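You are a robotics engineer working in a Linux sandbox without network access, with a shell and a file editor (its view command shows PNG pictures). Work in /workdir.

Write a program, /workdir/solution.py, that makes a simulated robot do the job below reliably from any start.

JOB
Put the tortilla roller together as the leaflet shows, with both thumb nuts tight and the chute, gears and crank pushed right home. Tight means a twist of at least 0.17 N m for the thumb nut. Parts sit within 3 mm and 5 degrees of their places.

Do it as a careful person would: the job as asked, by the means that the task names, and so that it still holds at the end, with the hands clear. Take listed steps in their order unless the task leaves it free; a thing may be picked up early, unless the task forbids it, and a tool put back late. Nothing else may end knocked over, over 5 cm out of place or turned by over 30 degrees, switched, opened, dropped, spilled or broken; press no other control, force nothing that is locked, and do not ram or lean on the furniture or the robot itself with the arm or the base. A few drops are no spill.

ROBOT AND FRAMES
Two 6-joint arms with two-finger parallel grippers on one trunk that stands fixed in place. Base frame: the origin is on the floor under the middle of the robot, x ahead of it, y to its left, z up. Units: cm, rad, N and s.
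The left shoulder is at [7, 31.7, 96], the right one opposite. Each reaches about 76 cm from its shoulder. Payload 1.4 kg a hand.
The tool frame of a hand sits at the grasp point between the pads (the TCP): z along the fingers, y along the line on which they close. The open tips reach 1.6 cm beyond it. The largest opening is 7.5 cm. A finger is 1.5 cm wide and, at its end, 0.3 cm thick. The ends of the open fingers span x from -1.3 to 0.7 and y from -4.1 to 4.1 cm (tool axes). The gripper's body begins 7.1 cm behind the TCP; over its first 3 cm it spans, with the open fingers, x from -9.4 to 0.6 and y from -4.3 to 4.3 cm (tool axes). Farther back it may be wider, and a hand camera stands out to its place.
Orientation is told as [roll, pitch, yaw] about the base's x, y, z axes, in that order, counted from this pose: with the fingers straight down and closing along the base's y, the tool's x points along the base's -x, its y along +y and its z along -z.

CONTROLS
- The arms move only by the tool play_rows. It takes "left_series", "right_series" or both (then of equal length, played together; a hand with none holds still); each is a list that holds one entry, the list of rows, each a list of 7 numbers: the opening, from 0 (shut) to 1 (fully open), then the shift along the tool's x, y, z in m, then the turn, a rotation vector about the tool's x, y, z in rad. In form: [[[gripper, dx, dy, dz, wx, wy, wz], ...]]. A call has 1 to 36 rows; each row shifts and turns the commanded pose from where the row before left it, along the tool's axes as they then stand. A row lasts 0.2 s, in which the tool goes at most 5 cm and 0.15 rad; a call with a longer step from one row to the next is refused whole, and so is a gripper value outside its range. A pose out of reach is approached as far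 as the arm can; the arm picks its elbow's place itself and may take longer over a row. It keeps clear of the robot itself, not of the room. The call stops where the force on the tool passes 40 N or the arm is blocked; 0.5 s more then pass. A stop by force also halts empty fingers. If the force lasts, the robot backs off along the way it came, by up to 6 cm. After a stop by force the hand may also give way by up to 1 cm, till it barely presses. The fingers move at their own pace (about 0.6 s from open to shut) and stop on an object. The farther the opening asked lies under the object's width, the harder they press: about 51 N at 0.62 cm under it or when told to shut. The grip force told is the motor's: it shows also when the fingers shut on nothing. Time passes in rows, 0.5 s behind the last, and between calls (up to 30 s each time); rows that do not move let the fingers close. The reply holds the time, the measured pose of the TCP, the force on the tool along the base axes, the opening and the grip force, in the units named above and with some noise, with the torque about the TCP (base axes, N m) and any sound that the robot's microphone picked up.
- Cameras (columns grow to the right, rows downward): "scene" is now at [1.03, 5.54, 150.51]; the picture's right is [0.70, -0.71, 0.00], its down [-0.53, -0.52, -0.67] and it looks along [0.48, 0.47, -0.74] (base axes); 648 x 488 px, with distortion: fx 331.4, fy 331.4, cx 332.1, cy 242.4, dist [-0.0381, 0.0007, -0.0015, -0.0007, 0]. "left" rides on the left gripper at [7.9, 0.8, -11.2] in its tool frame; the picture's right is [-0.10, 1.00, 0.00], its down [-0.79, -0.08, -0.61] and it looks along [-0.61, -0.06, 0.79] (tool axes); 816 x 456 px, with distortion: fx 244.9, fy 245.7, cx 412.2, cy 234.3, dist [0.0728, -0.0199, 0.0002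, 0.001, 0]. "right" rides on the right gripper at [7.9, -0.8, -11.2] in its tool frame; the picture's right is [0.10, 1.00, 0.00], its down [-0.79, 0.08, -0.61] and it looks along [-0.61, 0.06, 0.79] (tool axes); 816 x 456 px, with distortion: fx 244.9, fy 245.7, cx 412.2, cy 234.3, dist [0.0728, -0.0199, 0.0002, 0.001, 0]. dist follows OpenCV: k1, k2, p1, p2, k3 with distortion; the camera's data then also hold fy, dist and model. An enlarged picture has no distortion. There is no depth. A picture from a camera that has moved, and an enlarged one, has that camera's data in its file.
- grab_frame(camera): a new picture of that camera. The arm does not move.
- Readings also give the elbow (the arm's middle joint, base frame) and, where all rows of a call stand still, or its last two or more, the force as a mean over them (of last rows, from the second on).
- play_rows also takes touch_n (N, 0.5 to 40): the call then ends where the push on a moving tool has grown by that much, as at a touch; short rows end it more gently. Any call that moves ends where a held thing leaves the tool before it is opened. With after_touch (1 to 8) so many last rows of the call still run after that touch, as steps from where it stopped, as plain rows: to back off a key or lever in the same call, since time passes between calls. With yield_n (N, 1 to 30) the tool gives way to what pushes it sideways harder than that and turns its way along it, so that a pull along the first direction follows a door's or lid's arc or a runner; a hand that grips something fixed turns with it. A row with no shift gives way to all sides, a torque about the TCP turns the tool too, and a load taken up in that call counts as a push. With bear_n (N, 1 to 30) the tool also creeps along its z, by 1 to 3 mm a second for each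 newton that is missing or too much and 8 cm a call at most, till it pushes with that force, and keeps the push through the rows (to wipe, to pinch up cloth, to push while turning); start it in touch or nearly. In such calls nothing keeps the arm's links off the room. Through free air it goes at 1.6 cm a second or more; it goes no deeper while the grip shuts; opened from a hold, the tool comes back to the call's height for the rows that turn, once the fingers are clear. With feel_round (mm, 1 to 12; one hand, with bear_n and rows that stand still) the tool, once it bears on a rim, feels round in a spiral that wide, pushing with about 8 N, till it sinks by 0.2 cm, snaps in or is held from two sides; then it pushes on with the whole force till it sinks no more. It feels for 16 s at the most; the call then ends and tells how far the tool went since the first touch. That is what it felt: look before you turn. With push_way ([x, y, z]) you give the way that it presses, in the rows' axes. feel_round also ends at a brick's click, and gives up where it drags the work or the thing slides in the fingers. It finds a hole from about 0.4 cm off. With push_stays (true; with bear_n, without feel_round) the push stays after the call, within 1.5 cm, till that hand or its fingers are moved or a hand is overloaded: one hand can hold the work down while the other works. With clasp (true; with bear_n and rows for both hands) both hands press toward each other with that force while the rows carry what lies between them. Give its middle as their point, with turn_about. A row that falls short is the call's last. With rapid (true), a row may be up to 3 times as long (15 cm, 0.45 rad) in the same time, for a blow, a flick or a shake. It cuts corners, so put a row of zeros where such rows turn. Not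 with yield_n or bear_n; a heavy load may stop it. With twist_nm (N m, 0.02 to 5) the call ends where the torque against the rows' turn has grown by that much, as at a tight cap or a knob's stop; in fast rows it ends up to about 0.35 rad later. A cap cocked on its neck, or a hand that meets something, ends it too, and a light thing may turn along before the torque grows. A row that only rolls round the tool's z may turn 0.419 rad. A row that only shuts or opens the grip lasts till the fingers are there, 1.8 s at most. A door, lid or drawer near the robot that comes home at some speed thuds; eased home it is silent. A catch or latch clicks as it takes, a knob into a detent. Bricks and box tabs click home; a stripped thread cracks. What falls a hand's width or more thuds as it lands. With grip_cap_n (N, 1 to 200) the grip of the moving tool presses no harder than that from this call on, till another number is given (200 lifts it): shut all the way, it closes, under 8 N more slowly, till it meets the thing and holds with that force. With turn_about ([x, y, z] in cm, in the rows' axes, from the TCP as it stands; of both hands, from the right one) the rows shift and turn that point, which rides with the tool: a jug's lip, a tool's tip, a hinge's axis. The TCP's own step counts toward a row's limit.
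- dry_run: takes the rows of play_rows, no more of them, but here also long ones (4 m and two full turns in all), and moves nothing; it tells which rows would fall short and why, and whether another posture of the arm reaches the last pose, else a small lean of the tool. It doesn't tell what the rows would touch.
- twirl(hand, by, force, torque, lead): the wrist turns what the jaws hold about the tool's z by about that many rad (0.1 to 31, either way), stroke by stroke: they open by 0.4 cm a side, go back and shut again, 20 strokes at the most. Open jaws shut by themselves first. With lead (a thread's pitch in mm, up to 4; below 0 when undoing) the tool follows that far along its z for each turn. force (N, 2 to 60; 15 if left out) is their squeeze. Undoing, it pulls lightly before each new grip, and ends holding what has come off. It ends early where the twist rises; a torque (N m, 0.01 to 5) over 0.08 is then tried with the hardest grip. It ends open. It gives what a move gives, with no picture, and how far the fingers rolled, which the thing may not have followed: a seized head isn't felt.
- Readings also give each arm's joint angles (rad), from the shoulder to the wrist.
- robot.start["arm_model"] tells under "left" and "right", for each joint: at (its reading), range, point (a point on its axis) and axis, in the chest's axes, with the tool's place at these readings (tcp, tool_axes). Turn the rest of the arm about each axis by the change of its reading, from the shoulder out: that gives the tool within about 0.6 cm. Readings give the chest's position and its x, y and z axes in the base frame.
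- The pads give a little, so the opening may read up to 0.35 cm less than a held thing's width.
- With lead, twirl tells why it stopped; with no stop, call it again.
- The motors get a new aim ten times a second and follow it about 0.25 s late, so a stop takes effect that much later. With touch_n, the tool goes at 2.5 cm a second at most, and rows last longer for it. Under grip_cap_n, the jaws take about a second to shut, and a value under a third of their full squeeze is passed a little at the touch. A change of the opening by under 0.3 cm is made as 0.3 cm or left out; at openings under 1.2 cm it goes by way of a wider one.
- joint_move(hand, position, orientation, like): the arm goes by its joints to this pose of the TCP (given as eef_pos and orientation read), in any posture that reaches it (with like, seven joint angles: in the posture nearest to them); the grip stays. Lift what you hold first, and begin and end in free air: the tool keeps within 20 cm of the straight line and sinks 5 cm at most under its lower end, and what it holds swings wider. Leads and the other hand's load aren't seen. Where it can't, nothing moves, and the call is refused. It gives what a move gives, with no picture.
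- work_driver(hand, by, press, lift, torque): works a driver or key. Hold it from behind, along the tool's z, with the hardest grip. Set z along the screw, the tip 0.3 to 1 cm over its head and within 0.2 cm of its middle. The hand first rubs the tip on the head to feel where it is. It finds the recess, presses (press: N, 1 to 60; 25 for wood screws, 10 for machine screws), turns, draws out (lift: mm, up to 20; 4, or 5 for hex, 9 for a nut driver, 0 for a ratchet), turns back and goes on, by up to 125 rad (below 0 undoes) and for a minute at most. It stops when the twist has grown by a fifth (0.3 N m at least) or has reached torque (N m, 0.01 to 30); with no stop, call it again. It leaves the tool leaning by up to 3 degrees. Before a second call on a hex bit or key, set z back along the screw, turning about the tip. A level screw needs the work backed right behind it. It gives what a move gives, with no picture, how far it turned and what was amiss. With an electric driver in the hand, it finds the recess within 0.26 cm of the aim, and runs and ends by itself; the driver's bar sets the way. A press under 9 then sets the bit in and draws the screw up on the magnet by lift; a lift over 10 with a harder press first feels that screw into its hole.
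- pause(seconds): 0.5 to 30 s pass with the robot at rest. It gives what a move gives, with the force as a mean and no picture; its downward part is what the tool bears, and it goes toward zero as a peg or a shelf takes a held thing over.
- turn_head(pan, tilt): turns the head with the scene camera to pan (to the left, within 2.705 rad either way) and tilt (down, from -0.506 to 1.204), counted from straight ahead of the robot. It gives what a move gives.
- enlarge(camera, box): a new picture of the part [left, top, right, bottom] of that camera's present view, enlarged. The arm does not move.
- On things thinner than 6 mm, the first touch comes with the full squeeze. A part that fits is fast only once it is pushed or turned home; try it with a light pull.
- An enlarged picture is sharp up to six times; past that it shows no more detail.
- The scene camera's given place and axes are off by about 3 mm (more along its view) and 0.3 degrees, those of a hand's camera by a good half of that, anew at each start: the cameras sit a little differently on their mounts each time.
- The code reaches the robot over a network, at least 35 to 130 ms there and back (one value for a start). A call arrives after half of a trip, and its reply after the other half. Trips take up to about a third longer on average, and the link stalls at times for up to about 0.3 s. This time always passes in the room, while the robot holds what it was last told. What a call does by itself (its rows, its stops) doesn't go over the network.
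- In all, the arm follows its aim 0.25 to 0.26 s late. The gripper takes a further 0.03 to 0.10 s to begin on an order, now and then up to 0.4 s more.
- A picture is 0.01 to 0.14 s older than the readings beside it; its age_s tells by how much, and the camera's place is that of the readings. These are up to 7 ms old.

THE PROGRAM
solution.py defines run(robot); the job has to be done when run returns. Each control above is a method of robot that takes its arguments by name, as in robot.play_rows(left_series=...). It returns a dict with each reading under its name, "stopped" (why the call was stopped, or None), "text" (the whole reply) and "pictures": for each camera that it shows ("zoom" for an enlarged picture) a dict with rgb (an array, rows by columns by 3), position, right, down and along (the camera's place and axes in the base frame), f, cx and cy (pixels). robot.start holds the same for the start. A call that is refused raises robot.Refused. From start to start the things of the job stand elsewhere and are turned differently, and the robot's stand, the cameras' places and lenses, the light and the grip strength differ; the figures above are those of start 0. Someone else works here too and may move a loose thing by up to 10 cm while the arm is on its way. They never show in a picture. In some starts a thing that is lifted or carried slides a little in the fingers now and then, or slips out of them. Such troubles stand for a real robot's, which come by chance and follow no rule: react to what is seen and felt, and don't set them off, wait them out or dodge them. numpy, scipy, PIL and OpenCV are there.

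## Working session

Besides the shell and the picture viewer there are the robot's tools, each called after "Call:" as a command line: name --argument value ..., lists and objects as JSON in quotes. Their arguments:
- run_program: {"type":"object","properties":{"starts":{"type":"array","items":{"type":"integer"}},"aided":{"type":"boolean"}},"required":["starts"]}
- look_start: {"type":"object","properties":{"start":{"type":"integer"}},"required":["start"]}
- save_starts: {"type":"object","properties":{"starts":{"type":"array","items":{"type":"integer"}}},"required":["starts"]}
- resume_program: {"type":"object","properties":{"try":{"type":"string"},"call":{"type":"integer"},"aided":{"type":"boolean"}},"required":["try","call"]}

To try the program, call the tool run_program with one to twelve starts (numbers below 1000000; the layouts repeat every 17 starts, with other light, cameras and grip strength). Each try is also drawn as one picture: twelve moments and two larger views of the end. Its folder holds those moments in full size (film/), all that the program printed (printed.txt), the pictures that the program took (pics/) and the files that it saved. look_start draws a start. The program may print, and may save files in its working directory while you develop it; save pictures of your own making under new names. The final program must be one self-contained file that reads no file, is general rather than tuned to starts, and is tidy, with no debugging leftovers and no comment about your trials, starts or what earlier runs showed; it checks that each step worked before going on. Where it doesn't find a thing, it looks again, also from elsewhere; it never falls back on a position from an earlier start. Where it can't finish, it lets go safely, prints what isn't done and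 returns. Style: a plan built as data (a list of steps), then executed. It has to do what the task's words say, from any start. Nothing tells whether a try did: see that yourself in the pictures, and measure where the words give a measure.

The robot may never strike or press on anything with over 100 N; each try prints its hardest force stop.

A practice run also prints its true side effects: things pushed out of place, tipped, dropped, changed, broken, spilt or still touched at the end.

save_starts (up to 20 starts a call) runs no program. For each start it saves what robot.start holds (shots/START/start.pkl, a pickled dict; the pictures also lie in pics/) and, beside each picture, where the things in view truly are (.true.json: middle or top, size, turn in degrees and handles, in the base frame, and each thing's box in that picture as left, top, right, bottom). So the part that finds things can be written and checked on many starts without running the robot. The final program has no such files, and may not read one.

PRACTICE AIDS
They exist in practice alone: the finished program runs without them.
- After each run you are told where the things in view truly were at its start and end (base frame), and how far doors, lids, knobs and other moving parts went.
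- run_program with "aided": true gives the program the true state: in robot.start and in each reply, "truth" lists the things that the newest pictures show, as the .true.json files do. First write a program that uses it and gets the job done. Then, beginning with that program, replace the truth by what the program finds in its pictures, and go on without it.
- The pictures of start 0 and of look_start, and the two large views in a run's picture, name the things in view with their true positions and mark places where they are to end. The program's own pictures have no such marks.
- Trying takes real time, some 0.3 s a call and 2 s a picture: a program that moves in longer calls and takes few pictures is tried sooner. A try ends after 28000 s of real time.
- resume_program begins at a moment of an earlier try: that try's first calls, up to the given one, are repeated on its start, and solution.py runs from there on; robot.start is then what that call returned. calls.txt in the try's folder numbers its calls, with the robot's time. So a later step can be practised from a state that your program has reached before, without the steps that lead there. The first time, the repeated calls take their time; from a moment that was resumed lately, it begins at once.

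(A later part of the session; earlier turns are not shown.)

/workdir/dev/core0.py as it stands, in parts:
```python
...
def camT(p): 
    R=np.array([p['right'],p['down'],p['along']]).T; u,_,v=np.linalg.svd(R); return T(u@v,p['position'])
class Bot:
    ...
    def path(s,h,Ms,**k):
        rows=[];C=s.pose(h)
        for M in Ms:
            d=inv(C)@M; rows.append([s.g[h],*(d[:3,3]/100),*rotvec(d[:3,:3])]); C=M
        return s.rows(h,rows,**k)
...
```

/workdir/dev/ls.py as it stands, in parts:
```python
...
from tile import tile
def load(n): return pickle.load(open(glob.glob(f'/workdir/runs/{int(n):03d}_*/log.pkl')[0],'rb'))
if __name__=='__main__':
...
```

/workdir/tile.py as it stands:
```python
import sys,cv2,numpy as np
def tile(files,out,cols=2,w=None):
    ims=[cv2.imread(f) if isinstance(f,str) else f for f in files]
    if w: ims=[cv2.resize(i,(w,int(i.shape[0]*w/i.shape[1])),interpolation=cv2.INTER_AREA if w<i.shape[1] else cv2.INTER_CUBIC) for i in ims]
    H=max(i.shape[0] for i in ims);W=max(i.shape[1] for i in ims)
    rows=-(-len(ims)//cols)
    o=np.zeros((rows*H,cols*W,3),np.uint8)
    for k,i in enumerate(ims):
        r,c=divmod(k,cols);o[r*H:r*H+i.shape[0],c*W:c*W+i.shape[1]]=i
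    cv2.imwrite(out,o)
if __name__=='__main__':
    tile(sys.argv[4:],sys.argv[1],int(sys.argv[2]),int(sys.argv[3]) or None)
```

View /workdir/pics/v.png

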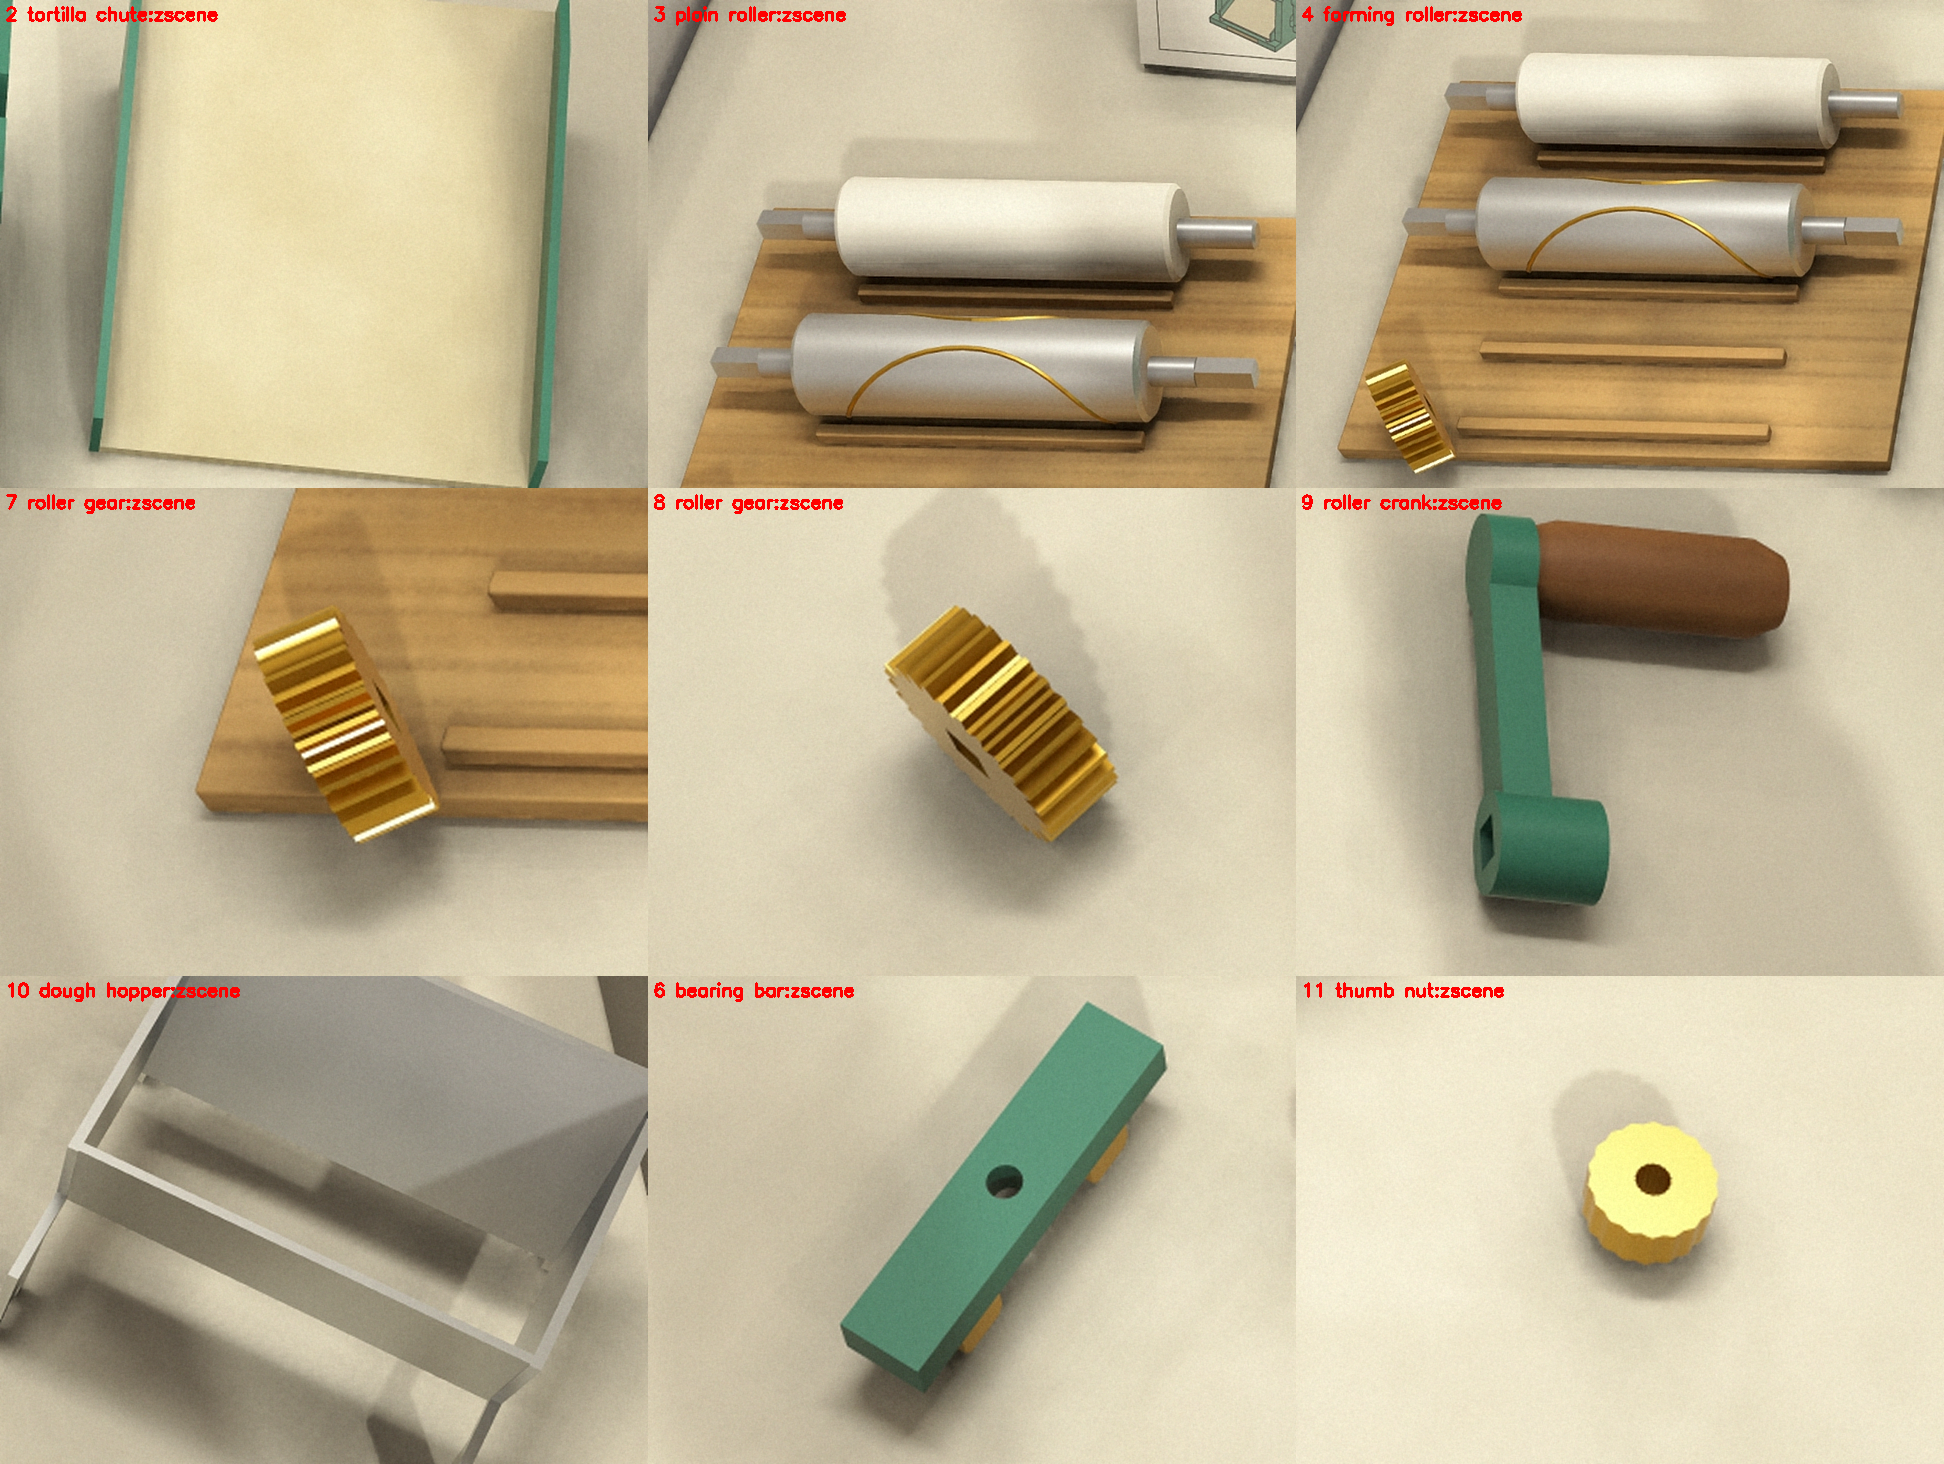

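```bash
cd /workdir; cat > src/a_geometry.py <<'E'
import cv2
import numpy as np
from scipy.spatial.transform import Rotation

# ---------------------------------------------------------------- geometry (cm, rad)

DEG = np.pi / 180
X, Y, Z = np.eye(3)


def rigid(R=None, p=(0, 0, 0)):
    M = np.eye(4)
    if R is not None:
        M[:3, :3] = R
    M[:3, 3] = p
    return M


def shift(x=0.0, y=0.0, z=0.0):
    return rigid(None, (x, y, z))


def rotation(vector):
    return cv2.Rodrigues(np.array(vector, float))[0]


def turn(axis, angle, about=(0, 0, 0)):
    R = rotation(np.multiply(axis, angle))
    return rigid(R, about - R @ about)


def turn_of(M):
    return Rotation.from_matrix(M[:3, :3]).as_rotvec()


def inverse(M):
    return rigid(M[:3, :3].T, -M[:3, :3].T @ M[:3, 3])


def moved(M, points):
    return np.asarray(points, float) @ M[:3, :3].T + M[:3, 3]


def norm(v):
    return float(np.linalg.norm(v))


def unit(v):
    return np.asarray(v, float) / max(norm(v), 1e-12)


def wrap(angle, period=2 * np.pi):
    return (angle + period / 2) % period - period / 2


def nudge(twist, pivot=(0, 0, 0)):
    """The motion that turns by twist[3:] about the pivot and shifts by twist[:3]."""
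    R = rotation(twist[3:])
    return rigid(R, pivot - R @ pivot + twist[:3])


def gap(A, B):
    """The twist about A's origin that takes pose A to pose B."""
    return np.concatenate([B[:3, 3] - A[:3, 3], turn_of(B @ inverse(A))])


def between(A, B, share):
    return nudge(gap(A, B) * share, A[:3, 3]) @ A


def heading(M):
    return np.arctan2(M[1, 0], M[0, 0])


def corners(low, high):
    return np.array([[x, y, z] for x in (low[0], high[0]) for y in (low[1], high[1]) for z in (low[2], high[2])])
E
cat > src/b_shape.py <<'E'


# ---------------------------------------------------------------- shapes

ALONG_X = rigid(np.array([Y, Z, X]).T)


def circle(radius, count=32, centre=(0, 0), start=0.0, sweep=None):
    angles = start + (np.arange(count) * 2 * np.pi / count if sweep is None else np.linspace(0, sweep, count))
    return np.stack([np.cos(angles), np.sin(angles)], 1) * np.reshape(radius, (-1, 1)) + centre


def rectangle(x0, x1, y0, y1):
    return np.array([[x0, y0], [x1, y0], [x1, y1], [x0, y1]], float)


def level(outline, z):
    return np.column_stack([outline, np.full(len(outline), z)])


def loft(rings, bores=(), at=np.eye(4), creases=True):
    """A solid through counter-clockwise rings, listed from below; each bore is a list of rings too."""
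    points, faces, lids = [], [], ([], [])
    for k, stack in enumerate([rings, *bores]):
        loops = []
        for ring in stack:
            loops.append(list(range(len(points), len(points) + len(ring))))
            points += list(ring[::-1] if k else ring)
        for low, high in zip(loops, loops[1:]):
            faces += [[[low[i - 1], low[i], high[i], high[i - 1]]] for i in range(len(low))]
        lids[0].append(loops[0][::-1])
        lids[1].append(loops[-1])
    return moved(at, points), faces + list(lids), creases


def prism(outline, low, high, holes=(), **more):
    return loft([level(outline, low), level(outline, high)], [[level(h, low), level(h, high)] for h in holes], **more)


def lathe(profile, count=32, centre=(0, 0), **more):
    return loft([level(circle(r, count, centre), z) for r, z in profile], **more)


def block(low, high, **more):
    return prism(rectangle(low[0], high[0], low[1], high[1]), low[2], high[2], **more)


class Shape:
    """The faces and edges of a rigid thing, as a camera would see them."""

    def __init__(self, *solids):
        sides, creased, count, face = [], [], 0, 0
        for points, faces, creases in solids:
            for loops in faces:
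                sides += [(count + loop[i - 1], count + loop[i], face) for loop in loops for i in range(len(loop))]
                creased.append(creases)
                face += 1
            count += len(points)
        self.points = np.vstack([solid[0] for solid in solids])
        self.low, self.high = self.points.min(0), self.points.max(0)
        self.sides = np.array(sides)
        self.first = np.searchsorted(self.sides[:, 2], np.arange(face))
        normals = np.add.reduceat(np.cross(self.points[self.sides[:, 0]], self.points[self.sides[:, 1]]), self.first)
        self.normals = normals / np.maximum(np.linalg.norm(normals, axis=1, keepdims=True), 1e-12)
        owner = {(a, b): f for a, b, f in sides}
        self.edges = np.array([(a, b, f, owner[b, a]) for a, b, f in sides if a < b])
        bend = (self.normals[self.edges[:, 2]] * self.normals[self.edges[:, 3]]).sum(1)
        self.sharp = (bend < np.cos(26 * DEG)) & np.array(creased)[self.edges[:, 2]]

    def seen_from(self, M):
        """Corners, face normals and face offsets in the camera's axes; an offset under 0 faces the camera."""
        points, normals = moved(M, self.points), self.normals @ M[:3, :3].T
        return points, normals, (normals * points[self.sides[self.first, 0]]).sum(1)

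    def hides(self, M, spots):
        """Which of these spots (camera axes) lie behind the shape."""
        points, normals, offsets = self.seen_from(M)
        hidden = np.zeros(len(spots), bool)
        front = (offsets < -1e-6) & (np.minimum.reduceat(points[self.sides[:, 0], 2], self.first) > 0.3)
        if not front.any():
            return hidden
        flat = (points[:, :2] / np.maximum(points[:, 2:], 0.3)).astype(np.float32)
        rays = spots / spots[:, 2:]
        sides = self.sides[front[self.sides[:, 2]]]
        a, b = flat[sides[:, 0]], flat[sides[:, 1]]
        near = np.flatnonzero(((rays[:, :2] > a.min(0)) & (rays[:, :2] < a.max(0))).all(1))
        u, v = rays[near, :1].astype(np.float32), rays[near, 1:2].astype(np.float32)
        rise = b[:, 1] - a[:, 1]
        slope = (b[:, 0] - a[:, 0]) / np.where(rise == 0, 1, rise)
        crossed = ((a[:, 1] > v) != (b[:, 1] > v)) & (u < a[:, 0] + (v - a[:, 1]) * slope)
        inside = np.logical_xor.reduceat(crossed, np.searchsorted(sides[:, 2], np.flatnonzero(front)), axis=1)
        depth = offsets[front] / np.minimum(rays[near] @ normals[front].T, -1e-9)
        hidden[near] = (inside & (depth < spots[near, 2:] - 0.04)).any(1)
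        return hidden

    def edge_spots(self, M, view, most):
        """Evenly spread spots on the edges in view: the edge and the share along it, for each."""
        points, _, offsets = self.seen_from(M)
        one, other = offsets[self.edges[:, 2]] < 0, offsets[self.edges[:, 3]] < 0
        ahead = (points[self.edges[:, :2], 2] > 1).all(1)
        chosen = np.flatnonzero(((one != other) | (one & self.sharp)) & ahead)
        if not len(chosen):
            return chosen, np.zeros(0)
        a, b = points[self.edges[chosen, 0]], points[self.edges[chosen, 1]]
        lengths = np.minimum(np.linalg.norm(view.pixels(b) - view.pixels(a), axis=1), 2500) + 1e-9
        ends = np.cumsum(lengths)
        marks = np.arange(1, ends[-1], 2.5)
        which = np.searchsorted(ends, marks)
        share = 1 - (ends[which] - marks) / lengths[which]
        keep = np.flatnonzero(view.shows(view.pixels(a[which] + (b - a)[which] * share[:, None]), 4))
        if len(keep) > most:
            keep = keep[np.linspace(0, len(keep) - 1, most).astype(int)]
        return chosen[which[keep]], share[keep]

    def on_edges(self, edges, share):
        a, b = self.points[self.edges[edges, 0]], self.points[self.edges[edges, 1]]
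        return a + (b - a) * share[:, None], b - a
E
cat > src/d_vision.py <<'E'


# ---------------------------------------------------------------- fitting shapes to pictures

def camera_pose(picture):
    u, _, v = np.linalg.svd(np.array([picture['right'], picture['down'], picture['along']], float).T)
    return rigid(u @ v, picture['position'])


class View:
    """A picture without distortion, its camera's pose, and the (shape, pose) pairs that may block it."""

    def __init__(self, picture, pose=None, blocked_by=()):
        self.pose = camera_pose(picture) if pose is None else pose
        self.blocked_by = list(blocked_by)
        self.focal = np.array([picture['f'], picture.get('fy', picture['f'])], float)
        self.centre = np.array([picture['cx'], picture['cy']], float) + PIXEL_ORIGIN
        rgb = np.ascontiguousarray(picture['rgb'])
        if 'dist' in picture:
            K = np.array([[self.focal[0], 0, self.centre[0]], [0, self.focal[1], self.centre[1]], [0, 0, 1]])
            maps = cv2.initUndistortRectifyMap(K, np.array(picture['dist'], float), None, K, rgb.shape[1::-1], cv2.CV_32FC1)
            rgb = cv2.remap(rgb, *maps, cv2.INTER_CUBIC, borderMode=cv2.BORDER_REPLICATE)
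        self.rgb = rgb
        self.size = np.array(rgb.shape[1::-1])
        self.tones = cv2.GaussianBlur(np.sqrt(rgb.astype(np.float32) + 8) * 22, (0, 0), 0.7)
        self.slopes = {}

    def pixels(self, spots):
        return spots[..., :2] / np.maximum(spots[..., 2:], 0.1) * self.focal + self.centre

    def project(self, points):
        return self.pixels(moved(inverse(self.pose), points))

    def on_plane(self, pixels, height):
        flat = (np.asarray(pixels, float) - self.centre) / self.focal
        rays = np.concatenate([flat, np.ones_like(flat[..., :1])], -1) @ self.pose[:3, :3].T
        return self.pose[:3, 3] + rays * (height - self.pose[2, 3]) / rays[..., 2:]

    def shows(self, pixels, border=0):
        return ((pixels >= border) & (pixels <= self.size - 1 - border)).all(-1)

    def edge_maps(self, step):
        """How clearly an edge runs through each pixel, for eight directions, at one pixel in `step`."""
        if step not in self.slopes:
            small = cv2.resize(self.tones, None, fx=1 / step, fy=1 / step, interpolation=cv2.INTER_AREA)
            gx, gy = (cv2.Sobel(small, cv2.CV_32F, *way, scale=1 / 8) for way in ((1, 0), (0, 1)))
            xx, yy, xy = (gx * gx).sum(2), (gy * gy).sum(2), (gx * gy).sum(2)
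            size = np.sqrt(xx + yy) + 1e-6
            strength = size ** 2 / (size ** 2 + 7 ** 2)
            maps = [strength * np.maximum(((xx - yy) * np.cos(a) + 2 * xy * np.sin(a)) / size ** 2, 0) ** 3
                    for a in np.arange(8) * np.pi / 4]
            maps = [cv2.GaussianBlur(m, (0, 0), 0.8) - cv2.GaussianBlur(m, (0, 0), 5) for m in np.float32(maps)]
            self.slopes[step] = np.pad(np.array(maps), ((0, 0), (1, 1), (1, 1)))
        return self.slopes[step]


class Outline:
    """The visible edge spots of a shape in one view, and the picture's edges near them."""

    def __init__(self, shape, pose, view, most=700):
        self.view, self.to_camera = view, inverse(view.pose)
        M = self.to_camera @ pose
        edges, share = shape.edge_spots(M, view, most)
        spots = moved(M, shape.on_edges(edges, share)[0])
        clear = ~shape.hides(M, spots)
        for other, place in view.blocked_by:
            clear[clear] = ~other.hides(self.to_camera @ place, spots[clear])
        self.edges, self.share = edges[clear], share[clear]
        self.points, ways = shape.on_edges(self.edges, self.share)
        self.pixels = self.at(pose)
        along = view.pixels(moved(M, self.points + ways * 0.01)) - self.pixels
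        self.along = along / np.maximum(np.linalg.norm(along, axis=1, keepdims=True), 1e-12)
        self.across = self.along[:, ::-1] * [1, -1]

    def at(self, pose):
        return self.view.pixels(moved(self.to_camera @ pose, self.points))

    def agreement(self, pixels, step):
        """The mean edge strength under the spots, for a stack of places of them."""
        maps = self.view.edge_maps(step)
        way = np.round(np.arctan2(self.across[:, 1], self.across[:, 0]) * 8 / np.pi).astype(int) % 8
        cell = np.floor((pixels + 0.5) / step).astype(int) + 1
        columns, rows = np.clip(cell[..., 0], 0, maps.shape[2] - 1), np.clip(cell[..., 1], 0, maps.shape[1] - 1)
        return maps[way, rows, columns].sum(-1) / max(len(way), 1)

    def search(self, reach):
        """Finds the strongest few edges across each spot."""
        steps = np.arange(-reach - 2, reach + 3, dtype=np.float32)
        line = self.pixels[:, None] + self.across[:, None] * steps[:, None]
        profile = sum(cv2.remap(self.view.tones, np.float32(line + self.along[:, None] * k), None, cv2.INTER_LINEAR,
                                borderMode=cv2.BORDER_REPLICATE) for k in (-3, -1.5, 0, 1.5, 3)) / 5
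        slope = np.linalg.norm(profile[:, 2:] - profile[:, :-2], axis=2) / 2
        before, here, after = slope[:, :-2], slope[:, 1:-1], slope[:, 2:]
        peaks = np.where((here > before) & (here >= after) & (here > 2.5), here, 0)
        places = steps[2:-2] + 0.5 * (before - after) / np.minimum(before - 2 * here + after, -1e-6)
        best = np.argsort(-peaks, axis=1)[:, :4]
        peaks = np.take_along_axis(peaks, best, 1)
        self.offsets = np.where(peaks > 0, np.take_along_axis(places, best, 1), 1e3)
        self.strengths = peaks ** 2 / (peaks ** 2 + 7 ** 2) * np.sqrt(peaks / np.maximum(peaks[:, :1], 1e-6))

    def slide(self, pose):
        return ((self.at(pose) - self.pixels) * self.across).sum(1)

    def pull(self, slide, blur):
        """How far each spot should slide to meet its edge, and how surely."""
        apart = self.offsets - slide[:, None]
        likely = self.strengths * np.exp(-0.5 * (apart / blur) ** 2)
        total = likely.sum(1) + 1e-9
        return (likely * apart).sum(1) / total, total / (total + 0.1)


def leeway(pose, shifts, turns, axes=None):
    """The twists (columns, one sigma each) by which a pose may be wrong, along the given axes."""
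    axes = np.eye(3) if axes is None else axes[:3, :3]
    return np.block([[axes * np.broadcast_to(shifts, 3), np.zeros((3, 3))],
                     [np.zeros((3, 3)), axes * np.broadcast_to(turns, 3)]])


class Fit:
    """The pose of a shape that best meets the edges in the views, starting from a guess."""

    def __init__(self, shape, guess, views, doubt, reach=8, pivot=None, start=None, most=700):
        self.shape, self.guess, self.views, self.doubt, self.most = shape, guess, views, doubt, most
        self.pivot = guess[:3, 3] if pivot is None else pivot
        self.state = np.zeros(doubt.shape[1]) if start is None else start
        self.firmness = np.eye(doubt.shape[1])
        self.match, self.count = 0.0, 0
        if reach > 10:
            self.sweep(reach)
        for span, blurs in ((10, (5, 4, 3)), (6, (2.5, 2, 1.5)), (3, (1.2, 1, 0.8))):
            if span <= max(reach, 3) * 1.25:
                self.settle(span, blurs)
        self.pose = self.pose_at(self.state)
        self.spread = doubt @ np.linalg.inv(self.firmness) @ doubt.T

    def pose_at(self, state):
        return nudge(self.doubt @ state, self.pivot) @ self.guess

    def outlines(self, most):
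        found = [Outline(self.shape, self.pose_at(self.state), view, most) for view in self.views]
        return [outline for outline in found if len(outline.points) >= 8]

    def nudged(self):
        return [self.pose_at(self.state + step) for step in np.eye(len(self.state)) * 1e-3]

    def sweep(self, reach):
        """Tries the two ways in which the doubt moves the outline most, on a grid."""
        outlines = self.outlines(400)
        if not outlines:
            return
        rates = [np.stack([o.at(pose) - o.pixels for pose in self.nudged()], -1) * 1e3 for o in outlines]
        stacked = np.concatenate(rates).reshape(-1, len(self.state))
        _, sizes, ways = np.linalg.svd(stacked, full_matrices=False)
        sizes = sizes / np.sqrt(len(stacked) / 2)
        step = 2 if reach < 45 else 4
        spans = [np.arange(-n, n + 1) * step / size for size in sizes[:2] for n in [int(min(reach, 3.5 * size) / step)]]
        grid = np.stack(np.meshgrid(*spans), -1).reshape(-1, len(spans))
        states = grid @ ways[:len(spans)]
        score = sum(o.agreement(o.pixels + np.einsum('nak,gk->gna', rate, states, optimize=True), step) * len(o.points)
                    for o, rate in zip(outlines, rates))
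        score = score * np.exp(-0.02 * (grid ** 2).sum(1))
        self.state = self.state + states[np.argmax(score)]

    def settle(self, span, blurs):
        outlines = self.outlines(self.most)
        self.count = sum(len(o.points) for o in outlines)
        if not outlines:
            return
        for outline in outlines:
            outline.search(span)
        rates = np.concatenate([np.stack([o.slide(pose) for pose in self.nudged()], 1) * 1e3 for o in outlines])
        worth = np.concatenate([np.full(len(o.points), min(0.4, 120 / len(o.points))) for o in outlines])
        for blur in np.repeat(blurs, 3):
            pose = self.pose_at(self.state)
            pull, sure = (np.concatenate(x) for x in zip(*(o.pull(o.slide(pose), blur) for o in outlines)))
            weighted = rates.T * sure * worth / max(blur / 2, 0.6) ** 2
            self.firmness = weighted @ rates + np.eye(len(self.state))
            self.state = self.state + 1.3 * np.linalg.solve(self.firmness, weighted @ pull - self.state)
        self.match = float(sure.mean())
E
cat > src/c_models.py <<'E'


# ---------------------------------------------------------------- the parts

PIXEL_ORIGIN = 0.0
E
cat > dev/lib.py <<'E'
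import glob,sys,os
_src=''.join(open(f).read() for f in sorted(glob.glob('/workdir/src/[a-y]_*.py')))
exec(compile(_src,'/workdir/dev/_all.py','exec'))
open('/workdir/dev/_all.py','w').write(_src)
import pickle,time
sys.path.insert(0,'/workdir')
from tile import tile
def load(n): return pickle.load(open(glob.glob(f'/workdir/runs/{int(n):03d}_*/log.pkl')[0],'rb'))
np.set_printoptions(precision=3,suppress=True,linewidth=170)
def draw(view,things,s=1,txt='',im=None,most=3000):
    if im is None:
        im=(255*(view.rgb[:,:,::-1]/255.)**0.8).astype(np.uint8)
        im=cv2.resize(im,None,fx=s,fy=s,interpolation=cv2.INTER_CUBIC)
    for sh,P in things:
        o=Outline(sh,P,view,most)
        if len(o.points)==0: continue
        o.search(3); _,sure=o.pull(np.zeros(len(o.points)),0.8)
        for p,u in zip(o.pixels,sure):
            cv2.circle(im,tuple(np.round(((p+.5)*s-.5)*8).astype(int)),4,(255,0,0) if u>.5 else (0,0,255),-1,cv2.LINE_AA,3)
    cv2.putText(im,txt,(5,18),0,.55,(255,0,255),2)
    return im
def show(ims,cols=2,w=None,name='v'): tile(ims,f'/workdir/pics/{name}.png',cols,w)
E
cat > dev/bundle.py <<'E'
from lib import *
def bundle(build,P,items,free,rounds=((6,2.5),(4,1.5),(3,1.0),(3,.8),(3,.8)),most=1500,verbose=True):
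    """items: dicts(views,pose,doubt,[pivot]); refines the params in free and each item's pose"""
    P=dict(P); k=len(free)
    for it in items: it.setdefault('state',np.zeros(it['doubt'].shape[1])); it.setdefault('guess',it['pose']); it.setdefault('pivot',it['guess'][:3,3])
    at=lambda it,s: nudge(it['doubt']@s,it['pivot'])@it['guess']
    for span,blur in rounds:
        sh=build(**P); alt=[build(**{**P,n:P[n]+1e-3}) for n in free]
        n=k+sum(len(it['state']) for it in items); rows=[]; c=k
        for it in items:
            m=len(it['state']); pose=at(it,it['state'])
            for v in it['views']:
                o=Outline(sh,pose,v,most)
                if len(o.points)<8: continue
                o.search(span); J=np.zeros((len(o.points),n)); pts=o.points
                for j,a in enumerate(alt): o.points=a.on_edges(o.edges,o.share)[0]; J[:,j]=o.slide(pose)*1e3
                o.points=pts
                for j in range(m): J[:,c+j]=o.slide(at(it,it['state']+np.eye(m)[j]*1e-3))*1e3
                rows.append((o,J))
            c+=m
        x=np.zeros(n); s0=np.concatenate([np.zeros(k)]+[it['state'] for it in items]); pri=np.r_[np.full(k,25.),np.ones(n-k)]
        for _ in range(8):
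            H=np.diag(pri); g=-pri*(s0+x); ms=[]
            for o,J in rows:
                pull,sure=o.pull(J@x,blur); W=J.T*sure*min(.5,200/len(J))/.36; H=H+W@J; g=g+W@pull; ms.append(sure.mean())
            x+=np.linalg.solve(H,g)
        for j,nm in enumerate(free): P[nm]+=x[j]
        c=k
        for it in items: m=len(it['state']); it['state']=it['state']+x[c:c+m]; c+=m; it['pose']=at(it,it['state'])
    sd=np.sqrt(np.diag(np.linalg.inv(H)))
    if verbose: print(', '.join(f'{n}={P[n]:.3f}~{sd[j]:.3f}' for j,n in enumerate(free))); print('match',np.round(ms,2))
    return P
E
cat > dev/m_frame.py <<'E'
from bundle import *
FP=dict(xi=6.9,xo=8.5,H=11.3,ty=6.0,cy=6.5,cz=10.9,by=7.1,bt=1.2,sy=2.1,sw=.55,mw=.8,mz=10.8,sb=9.5,wy=2.2,wz=4.7,wr=1.3,ry=5.5,rz=10.3,rr=.35,st=13.5,sr=.3,sc=.2,sz=13.35,bx=8.5,bf=-9.4,bb=9.5,rd=.3,l0=6.3,l1=6.9,lz=2.2,lx=6.9,scx=6,scf=-8.4,scb=8.5,scr=.5)
def frame(xi,xo,H,ty,cy,cz,by,bt,sy,sw,mw,mz,sb,wy,wz,wr,ry,rz,rr,st,sr,sc,sz,bx,bf,bb,rd,l0,l1,lz,lx,scx,scf,scb,scr):
    half=np.vstack([[[by,bt],[cy,cz],[ty,H],[sy+mw,H],[sy+sw,mz]],circle(sw,9,(sy,sb),0,-np.pi),[[sy-sw,mz],[sy-mw,H]]])
    side=np.vstack([half,half[::-1]*[-1,1]])
    win=np.vstack([circle(wr,9,(wy,wz),-np.pi/2,np.pi),circle(wr,9,(-wy,wz),np.pi/2,np.pi)])
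    def rr_(i): 
        r=max(rd-i,.01); return np.vstack([circle(r,4,c,a,np.pi/2) for c,a in [((bx-rd,bb-rd),0),((-bx+rd,bb-rd),np.pi/2),((-bx+rd,bf+rd),np.pi),((bx-rd,bf+rd),1.5*np.pi)]])
    s=[prism(side,xi,xo,[win],at=ALONG_X),prism(side,-xo,-xi,[win],at=ALONG_X),
       loft([level(rr_(rd*.3),.3*rd),level(rr_(0),rd),level(rr_(0),bt-rd),level(rr_(rd*.3),bt-.3*rd),level(rr_(rd*.95),bt)],creases=False),
       block((-lx,l0,bt),(lx,l1,lz))]
    for k in(-1,1):
        s+=[lathe([(rr,-xi),(rr,xi)],16,(k*ry,rz),at=ALONG_X),lathe([(sr,H),(sr,sz),(sc,st)],16,(k*(xi+xo)/2,0),creases=False)]
        s+=[lathe([(scr,bt),(scr*.7,bt+.2)],16,(k*scx,y),creases=False) for y in(scf,scb)]
    return Shape(*s)
if __name__=='__main__':
    L=load(5); sh=frame(**FP); F=rigid(rotation([0,0,-89.8*DEG]),[54.88,7.58,74])
    t=time.time(); v=View(L[1]['pic']); f=Fit(sh,F,[v],leeway(F,[1,1,.01],[.001,.001,.05]),20); print(f.pose,f.match,time.time()-t); F=f.pose
    items=[dict(views=[v],pose=F,doubt=leeway(F,[.3,.3,.02],[.003,.003,.05]))]; idx=[1]
    for i in range(13,48,2):
        v=View(L[i]['pic']); t=time.time(); piv=v.pose[:3,3]; d=leeway(F,.6,.06)
        f=Fit(sh,F,[v],d,70,piv); f=Fit(sh,F,[v],d,8,piv,f.state); print(i,round(f.match,2),f.count,d@f.state,round(time.time()-t,2))
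        items.append(dict(views=[v],pose=f.pose,guess=F,state=f.state,doubt=d,pivot=piv)); idx.append(i)
    show([draw(it['views'][0],[(sh,it['pose'])],txt=str(i)) for i,it in zip(idx,items)][:16],4,490)
    pickle.dump((idx,[(it['pose'],it.get('state')) for it in items]),open('f5.pkl','wb'))
E
cd dev; python3 m_frame.py
```

```text
[[ 0.003  1.    -0.005 54.919]
 [-1.     0.003  0.001  7.579]
 [ 0.001  0.005  1.    74.012]
 [ 0.     0.     0.     1.   ]] 0.7201942265033906 0.08028507232666016
13 0.63 575 [ 0.127  0.875 -0.21   0.034  0.01  -0.057] 0.08
15 0.71 561 [ 0.169  0.877 -0.278  0.042  0.002 -0.044] 0.07
17 0.5 531 [ 0.066  0.816 -0.31   0.033  0.006 -0.058] 0.07
19 0.48 546 [-0.035  0.834 -0.889  0.033 -0.016 -0.043] 0.07
21 0.72 580 [ 0.7    0.652  0.013  0.043  0.013 -0.045] 0.08
23 0.62 573 [ 0.85   0.127 -0.088  0.033  0.023 -0.052] 0.08
25 0.47 563 [ 0.739 -0.13  -0.092  0.034  0.026 -0.051] 0.08
27 0.56 561 [ 0.834  0.298  0.023  0.027  0.027 -0.061] 0.08
29 0.63 541 [ 0.266  0.747 -0.291  0.038  0.016 -0.054] 0.07
31 0.65 586 [ 0.192  0.637 -0.315  0.047  0.005 -0.039] 0.08
33 0.41 573 [-0.219 -0.053 -0.244  0.014  0.002 -0.056] 0.08
35 0.58 578 [ 0.308  0.867 -0.074  0.028  0.011 -0.061] 0.08
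37 0.46 538 [ 0.361  0.346  0.613  0.014  0.044 -0.003] 0.07
39 0.47 520 [-0.678  0.634 -0.563  0.018 -0.016 -0.007] 0.07
41 0.68 572 [ 0.14   0.223 -0.278  0.014  0.003 -0.   ] 0.08
43 0.42 538 [ 0.074  0.64  -0.078 -0.009  0.004 -0.001] 0.07
45 0.48 560 [ 0.005  0.325 -0.352  0.014  0.008  0.003] 0.08
47 0.58 568 [-0.26   0.323 -0.038  0.016 -0.003  0.001] 0.08
```

View /workdir/pics/v.png

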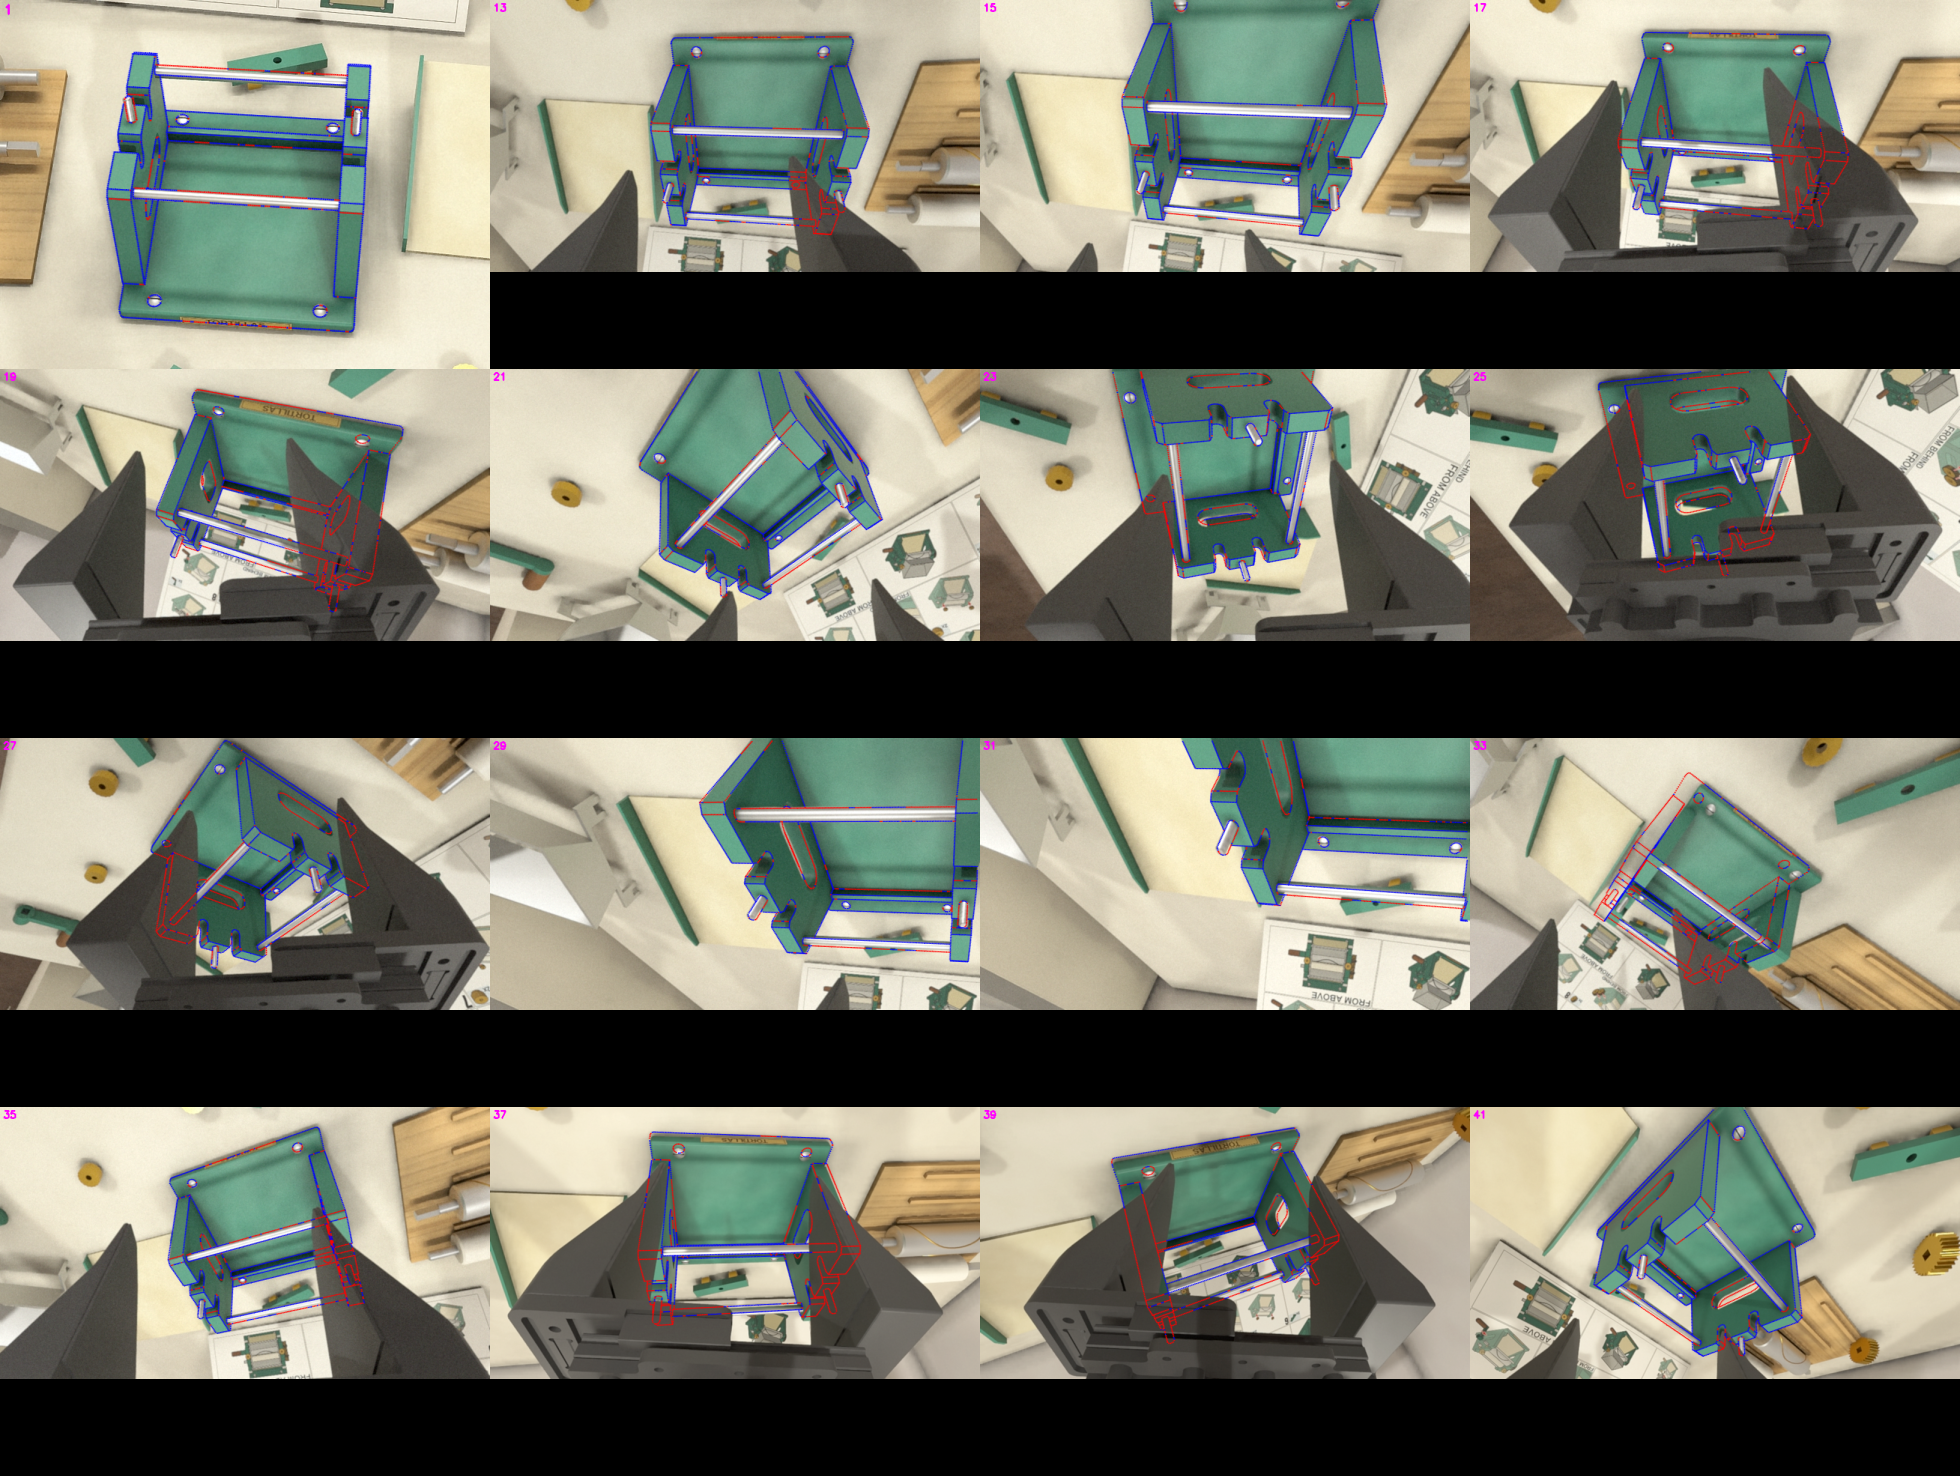

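```bash
cd /workdir/dev; cat > t3.py <<'E'
from m_frame import *
L=load(5); idx,ps=pickle.load(open('f5.pkl','rb')); F=ps[0][0]
items=[]
for i,(p,s) in zip(idx,ps):
    if i in(33,37): continue
    v=View(L[i]['pic'])
    items.append(dict(views=[v],pose=p,doubt=leeway(F,[.3,.3,.02],[.003,.003,.05]) if i==1 else leeway(F,.5,.03),i=i))
P=dict(FP,wy=2.1,wr=1.4,wz=4.6,rz=10.1,rr=.4,ry=5.4)
free=[k for k in P if k not in('lx','xo')]
P=bundle(frame,P,items,free,rounds=((10,5),(8,4),(6,2.5),(4,1.5),(3,1.0),(3,.8),(3,.8)))
pickle.dump(P,open('FP.pkl','wb')); sh=frame(**P); print(items[0]['pose'])
show([draw(it['views'][0],[(sh,it['pose'])],txt=str(it['i']),s=2)[:900,200:1180] for it in items if it['i'] in(1,21,25,29)],2)
E
python3 t3.py
```

```text
xi=6.904~0.002, H=11.366~0.014, ty=6.008~0.007, cy=6.406~0.005, cz=10.943~0.017, by=7.190~0.006, bt=1.324~0.016, sy=2.105~0.003, sw=0.635~0.005, mw=0.786~0.004, mz=10.986~0.035, sb=9.665~0.018, wy=2.123~0.011, wz=4.730~0.015, wr=1.630~0.005, ry=5.419~0.004, rz=10.281~0.014, rr=0.230~0.001, st=13.517~0.019, sr=0.139~0.004, sc=0.234~0.010, sz=13.445~0.045, bx=8.463~0.009, bf=-9.440~0.009, bb=9.499~0.018, rd=0.243~0.027, l0=6.158~0.010, l1=6.172~0.012, lz=2.542~0.017, scx=5.956~0.010, scf=-8.624~0.011, scb=8.281~0.019, scr=0.316~0.007
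match [0.85 0.72 0.83 0.55 0.54 0.81 0.72 0.58 0.65 0.83 0.83 0.68 0.51 0.78 0.52 0.57 0.71]
[[ 0.002  1.    -0.003 54.855]
 [-1.     0.002  0.004  7.546]
 [ 0.004  0.003  1.    74.025]
 [ 0.     0.     0.     1.   ]]
```

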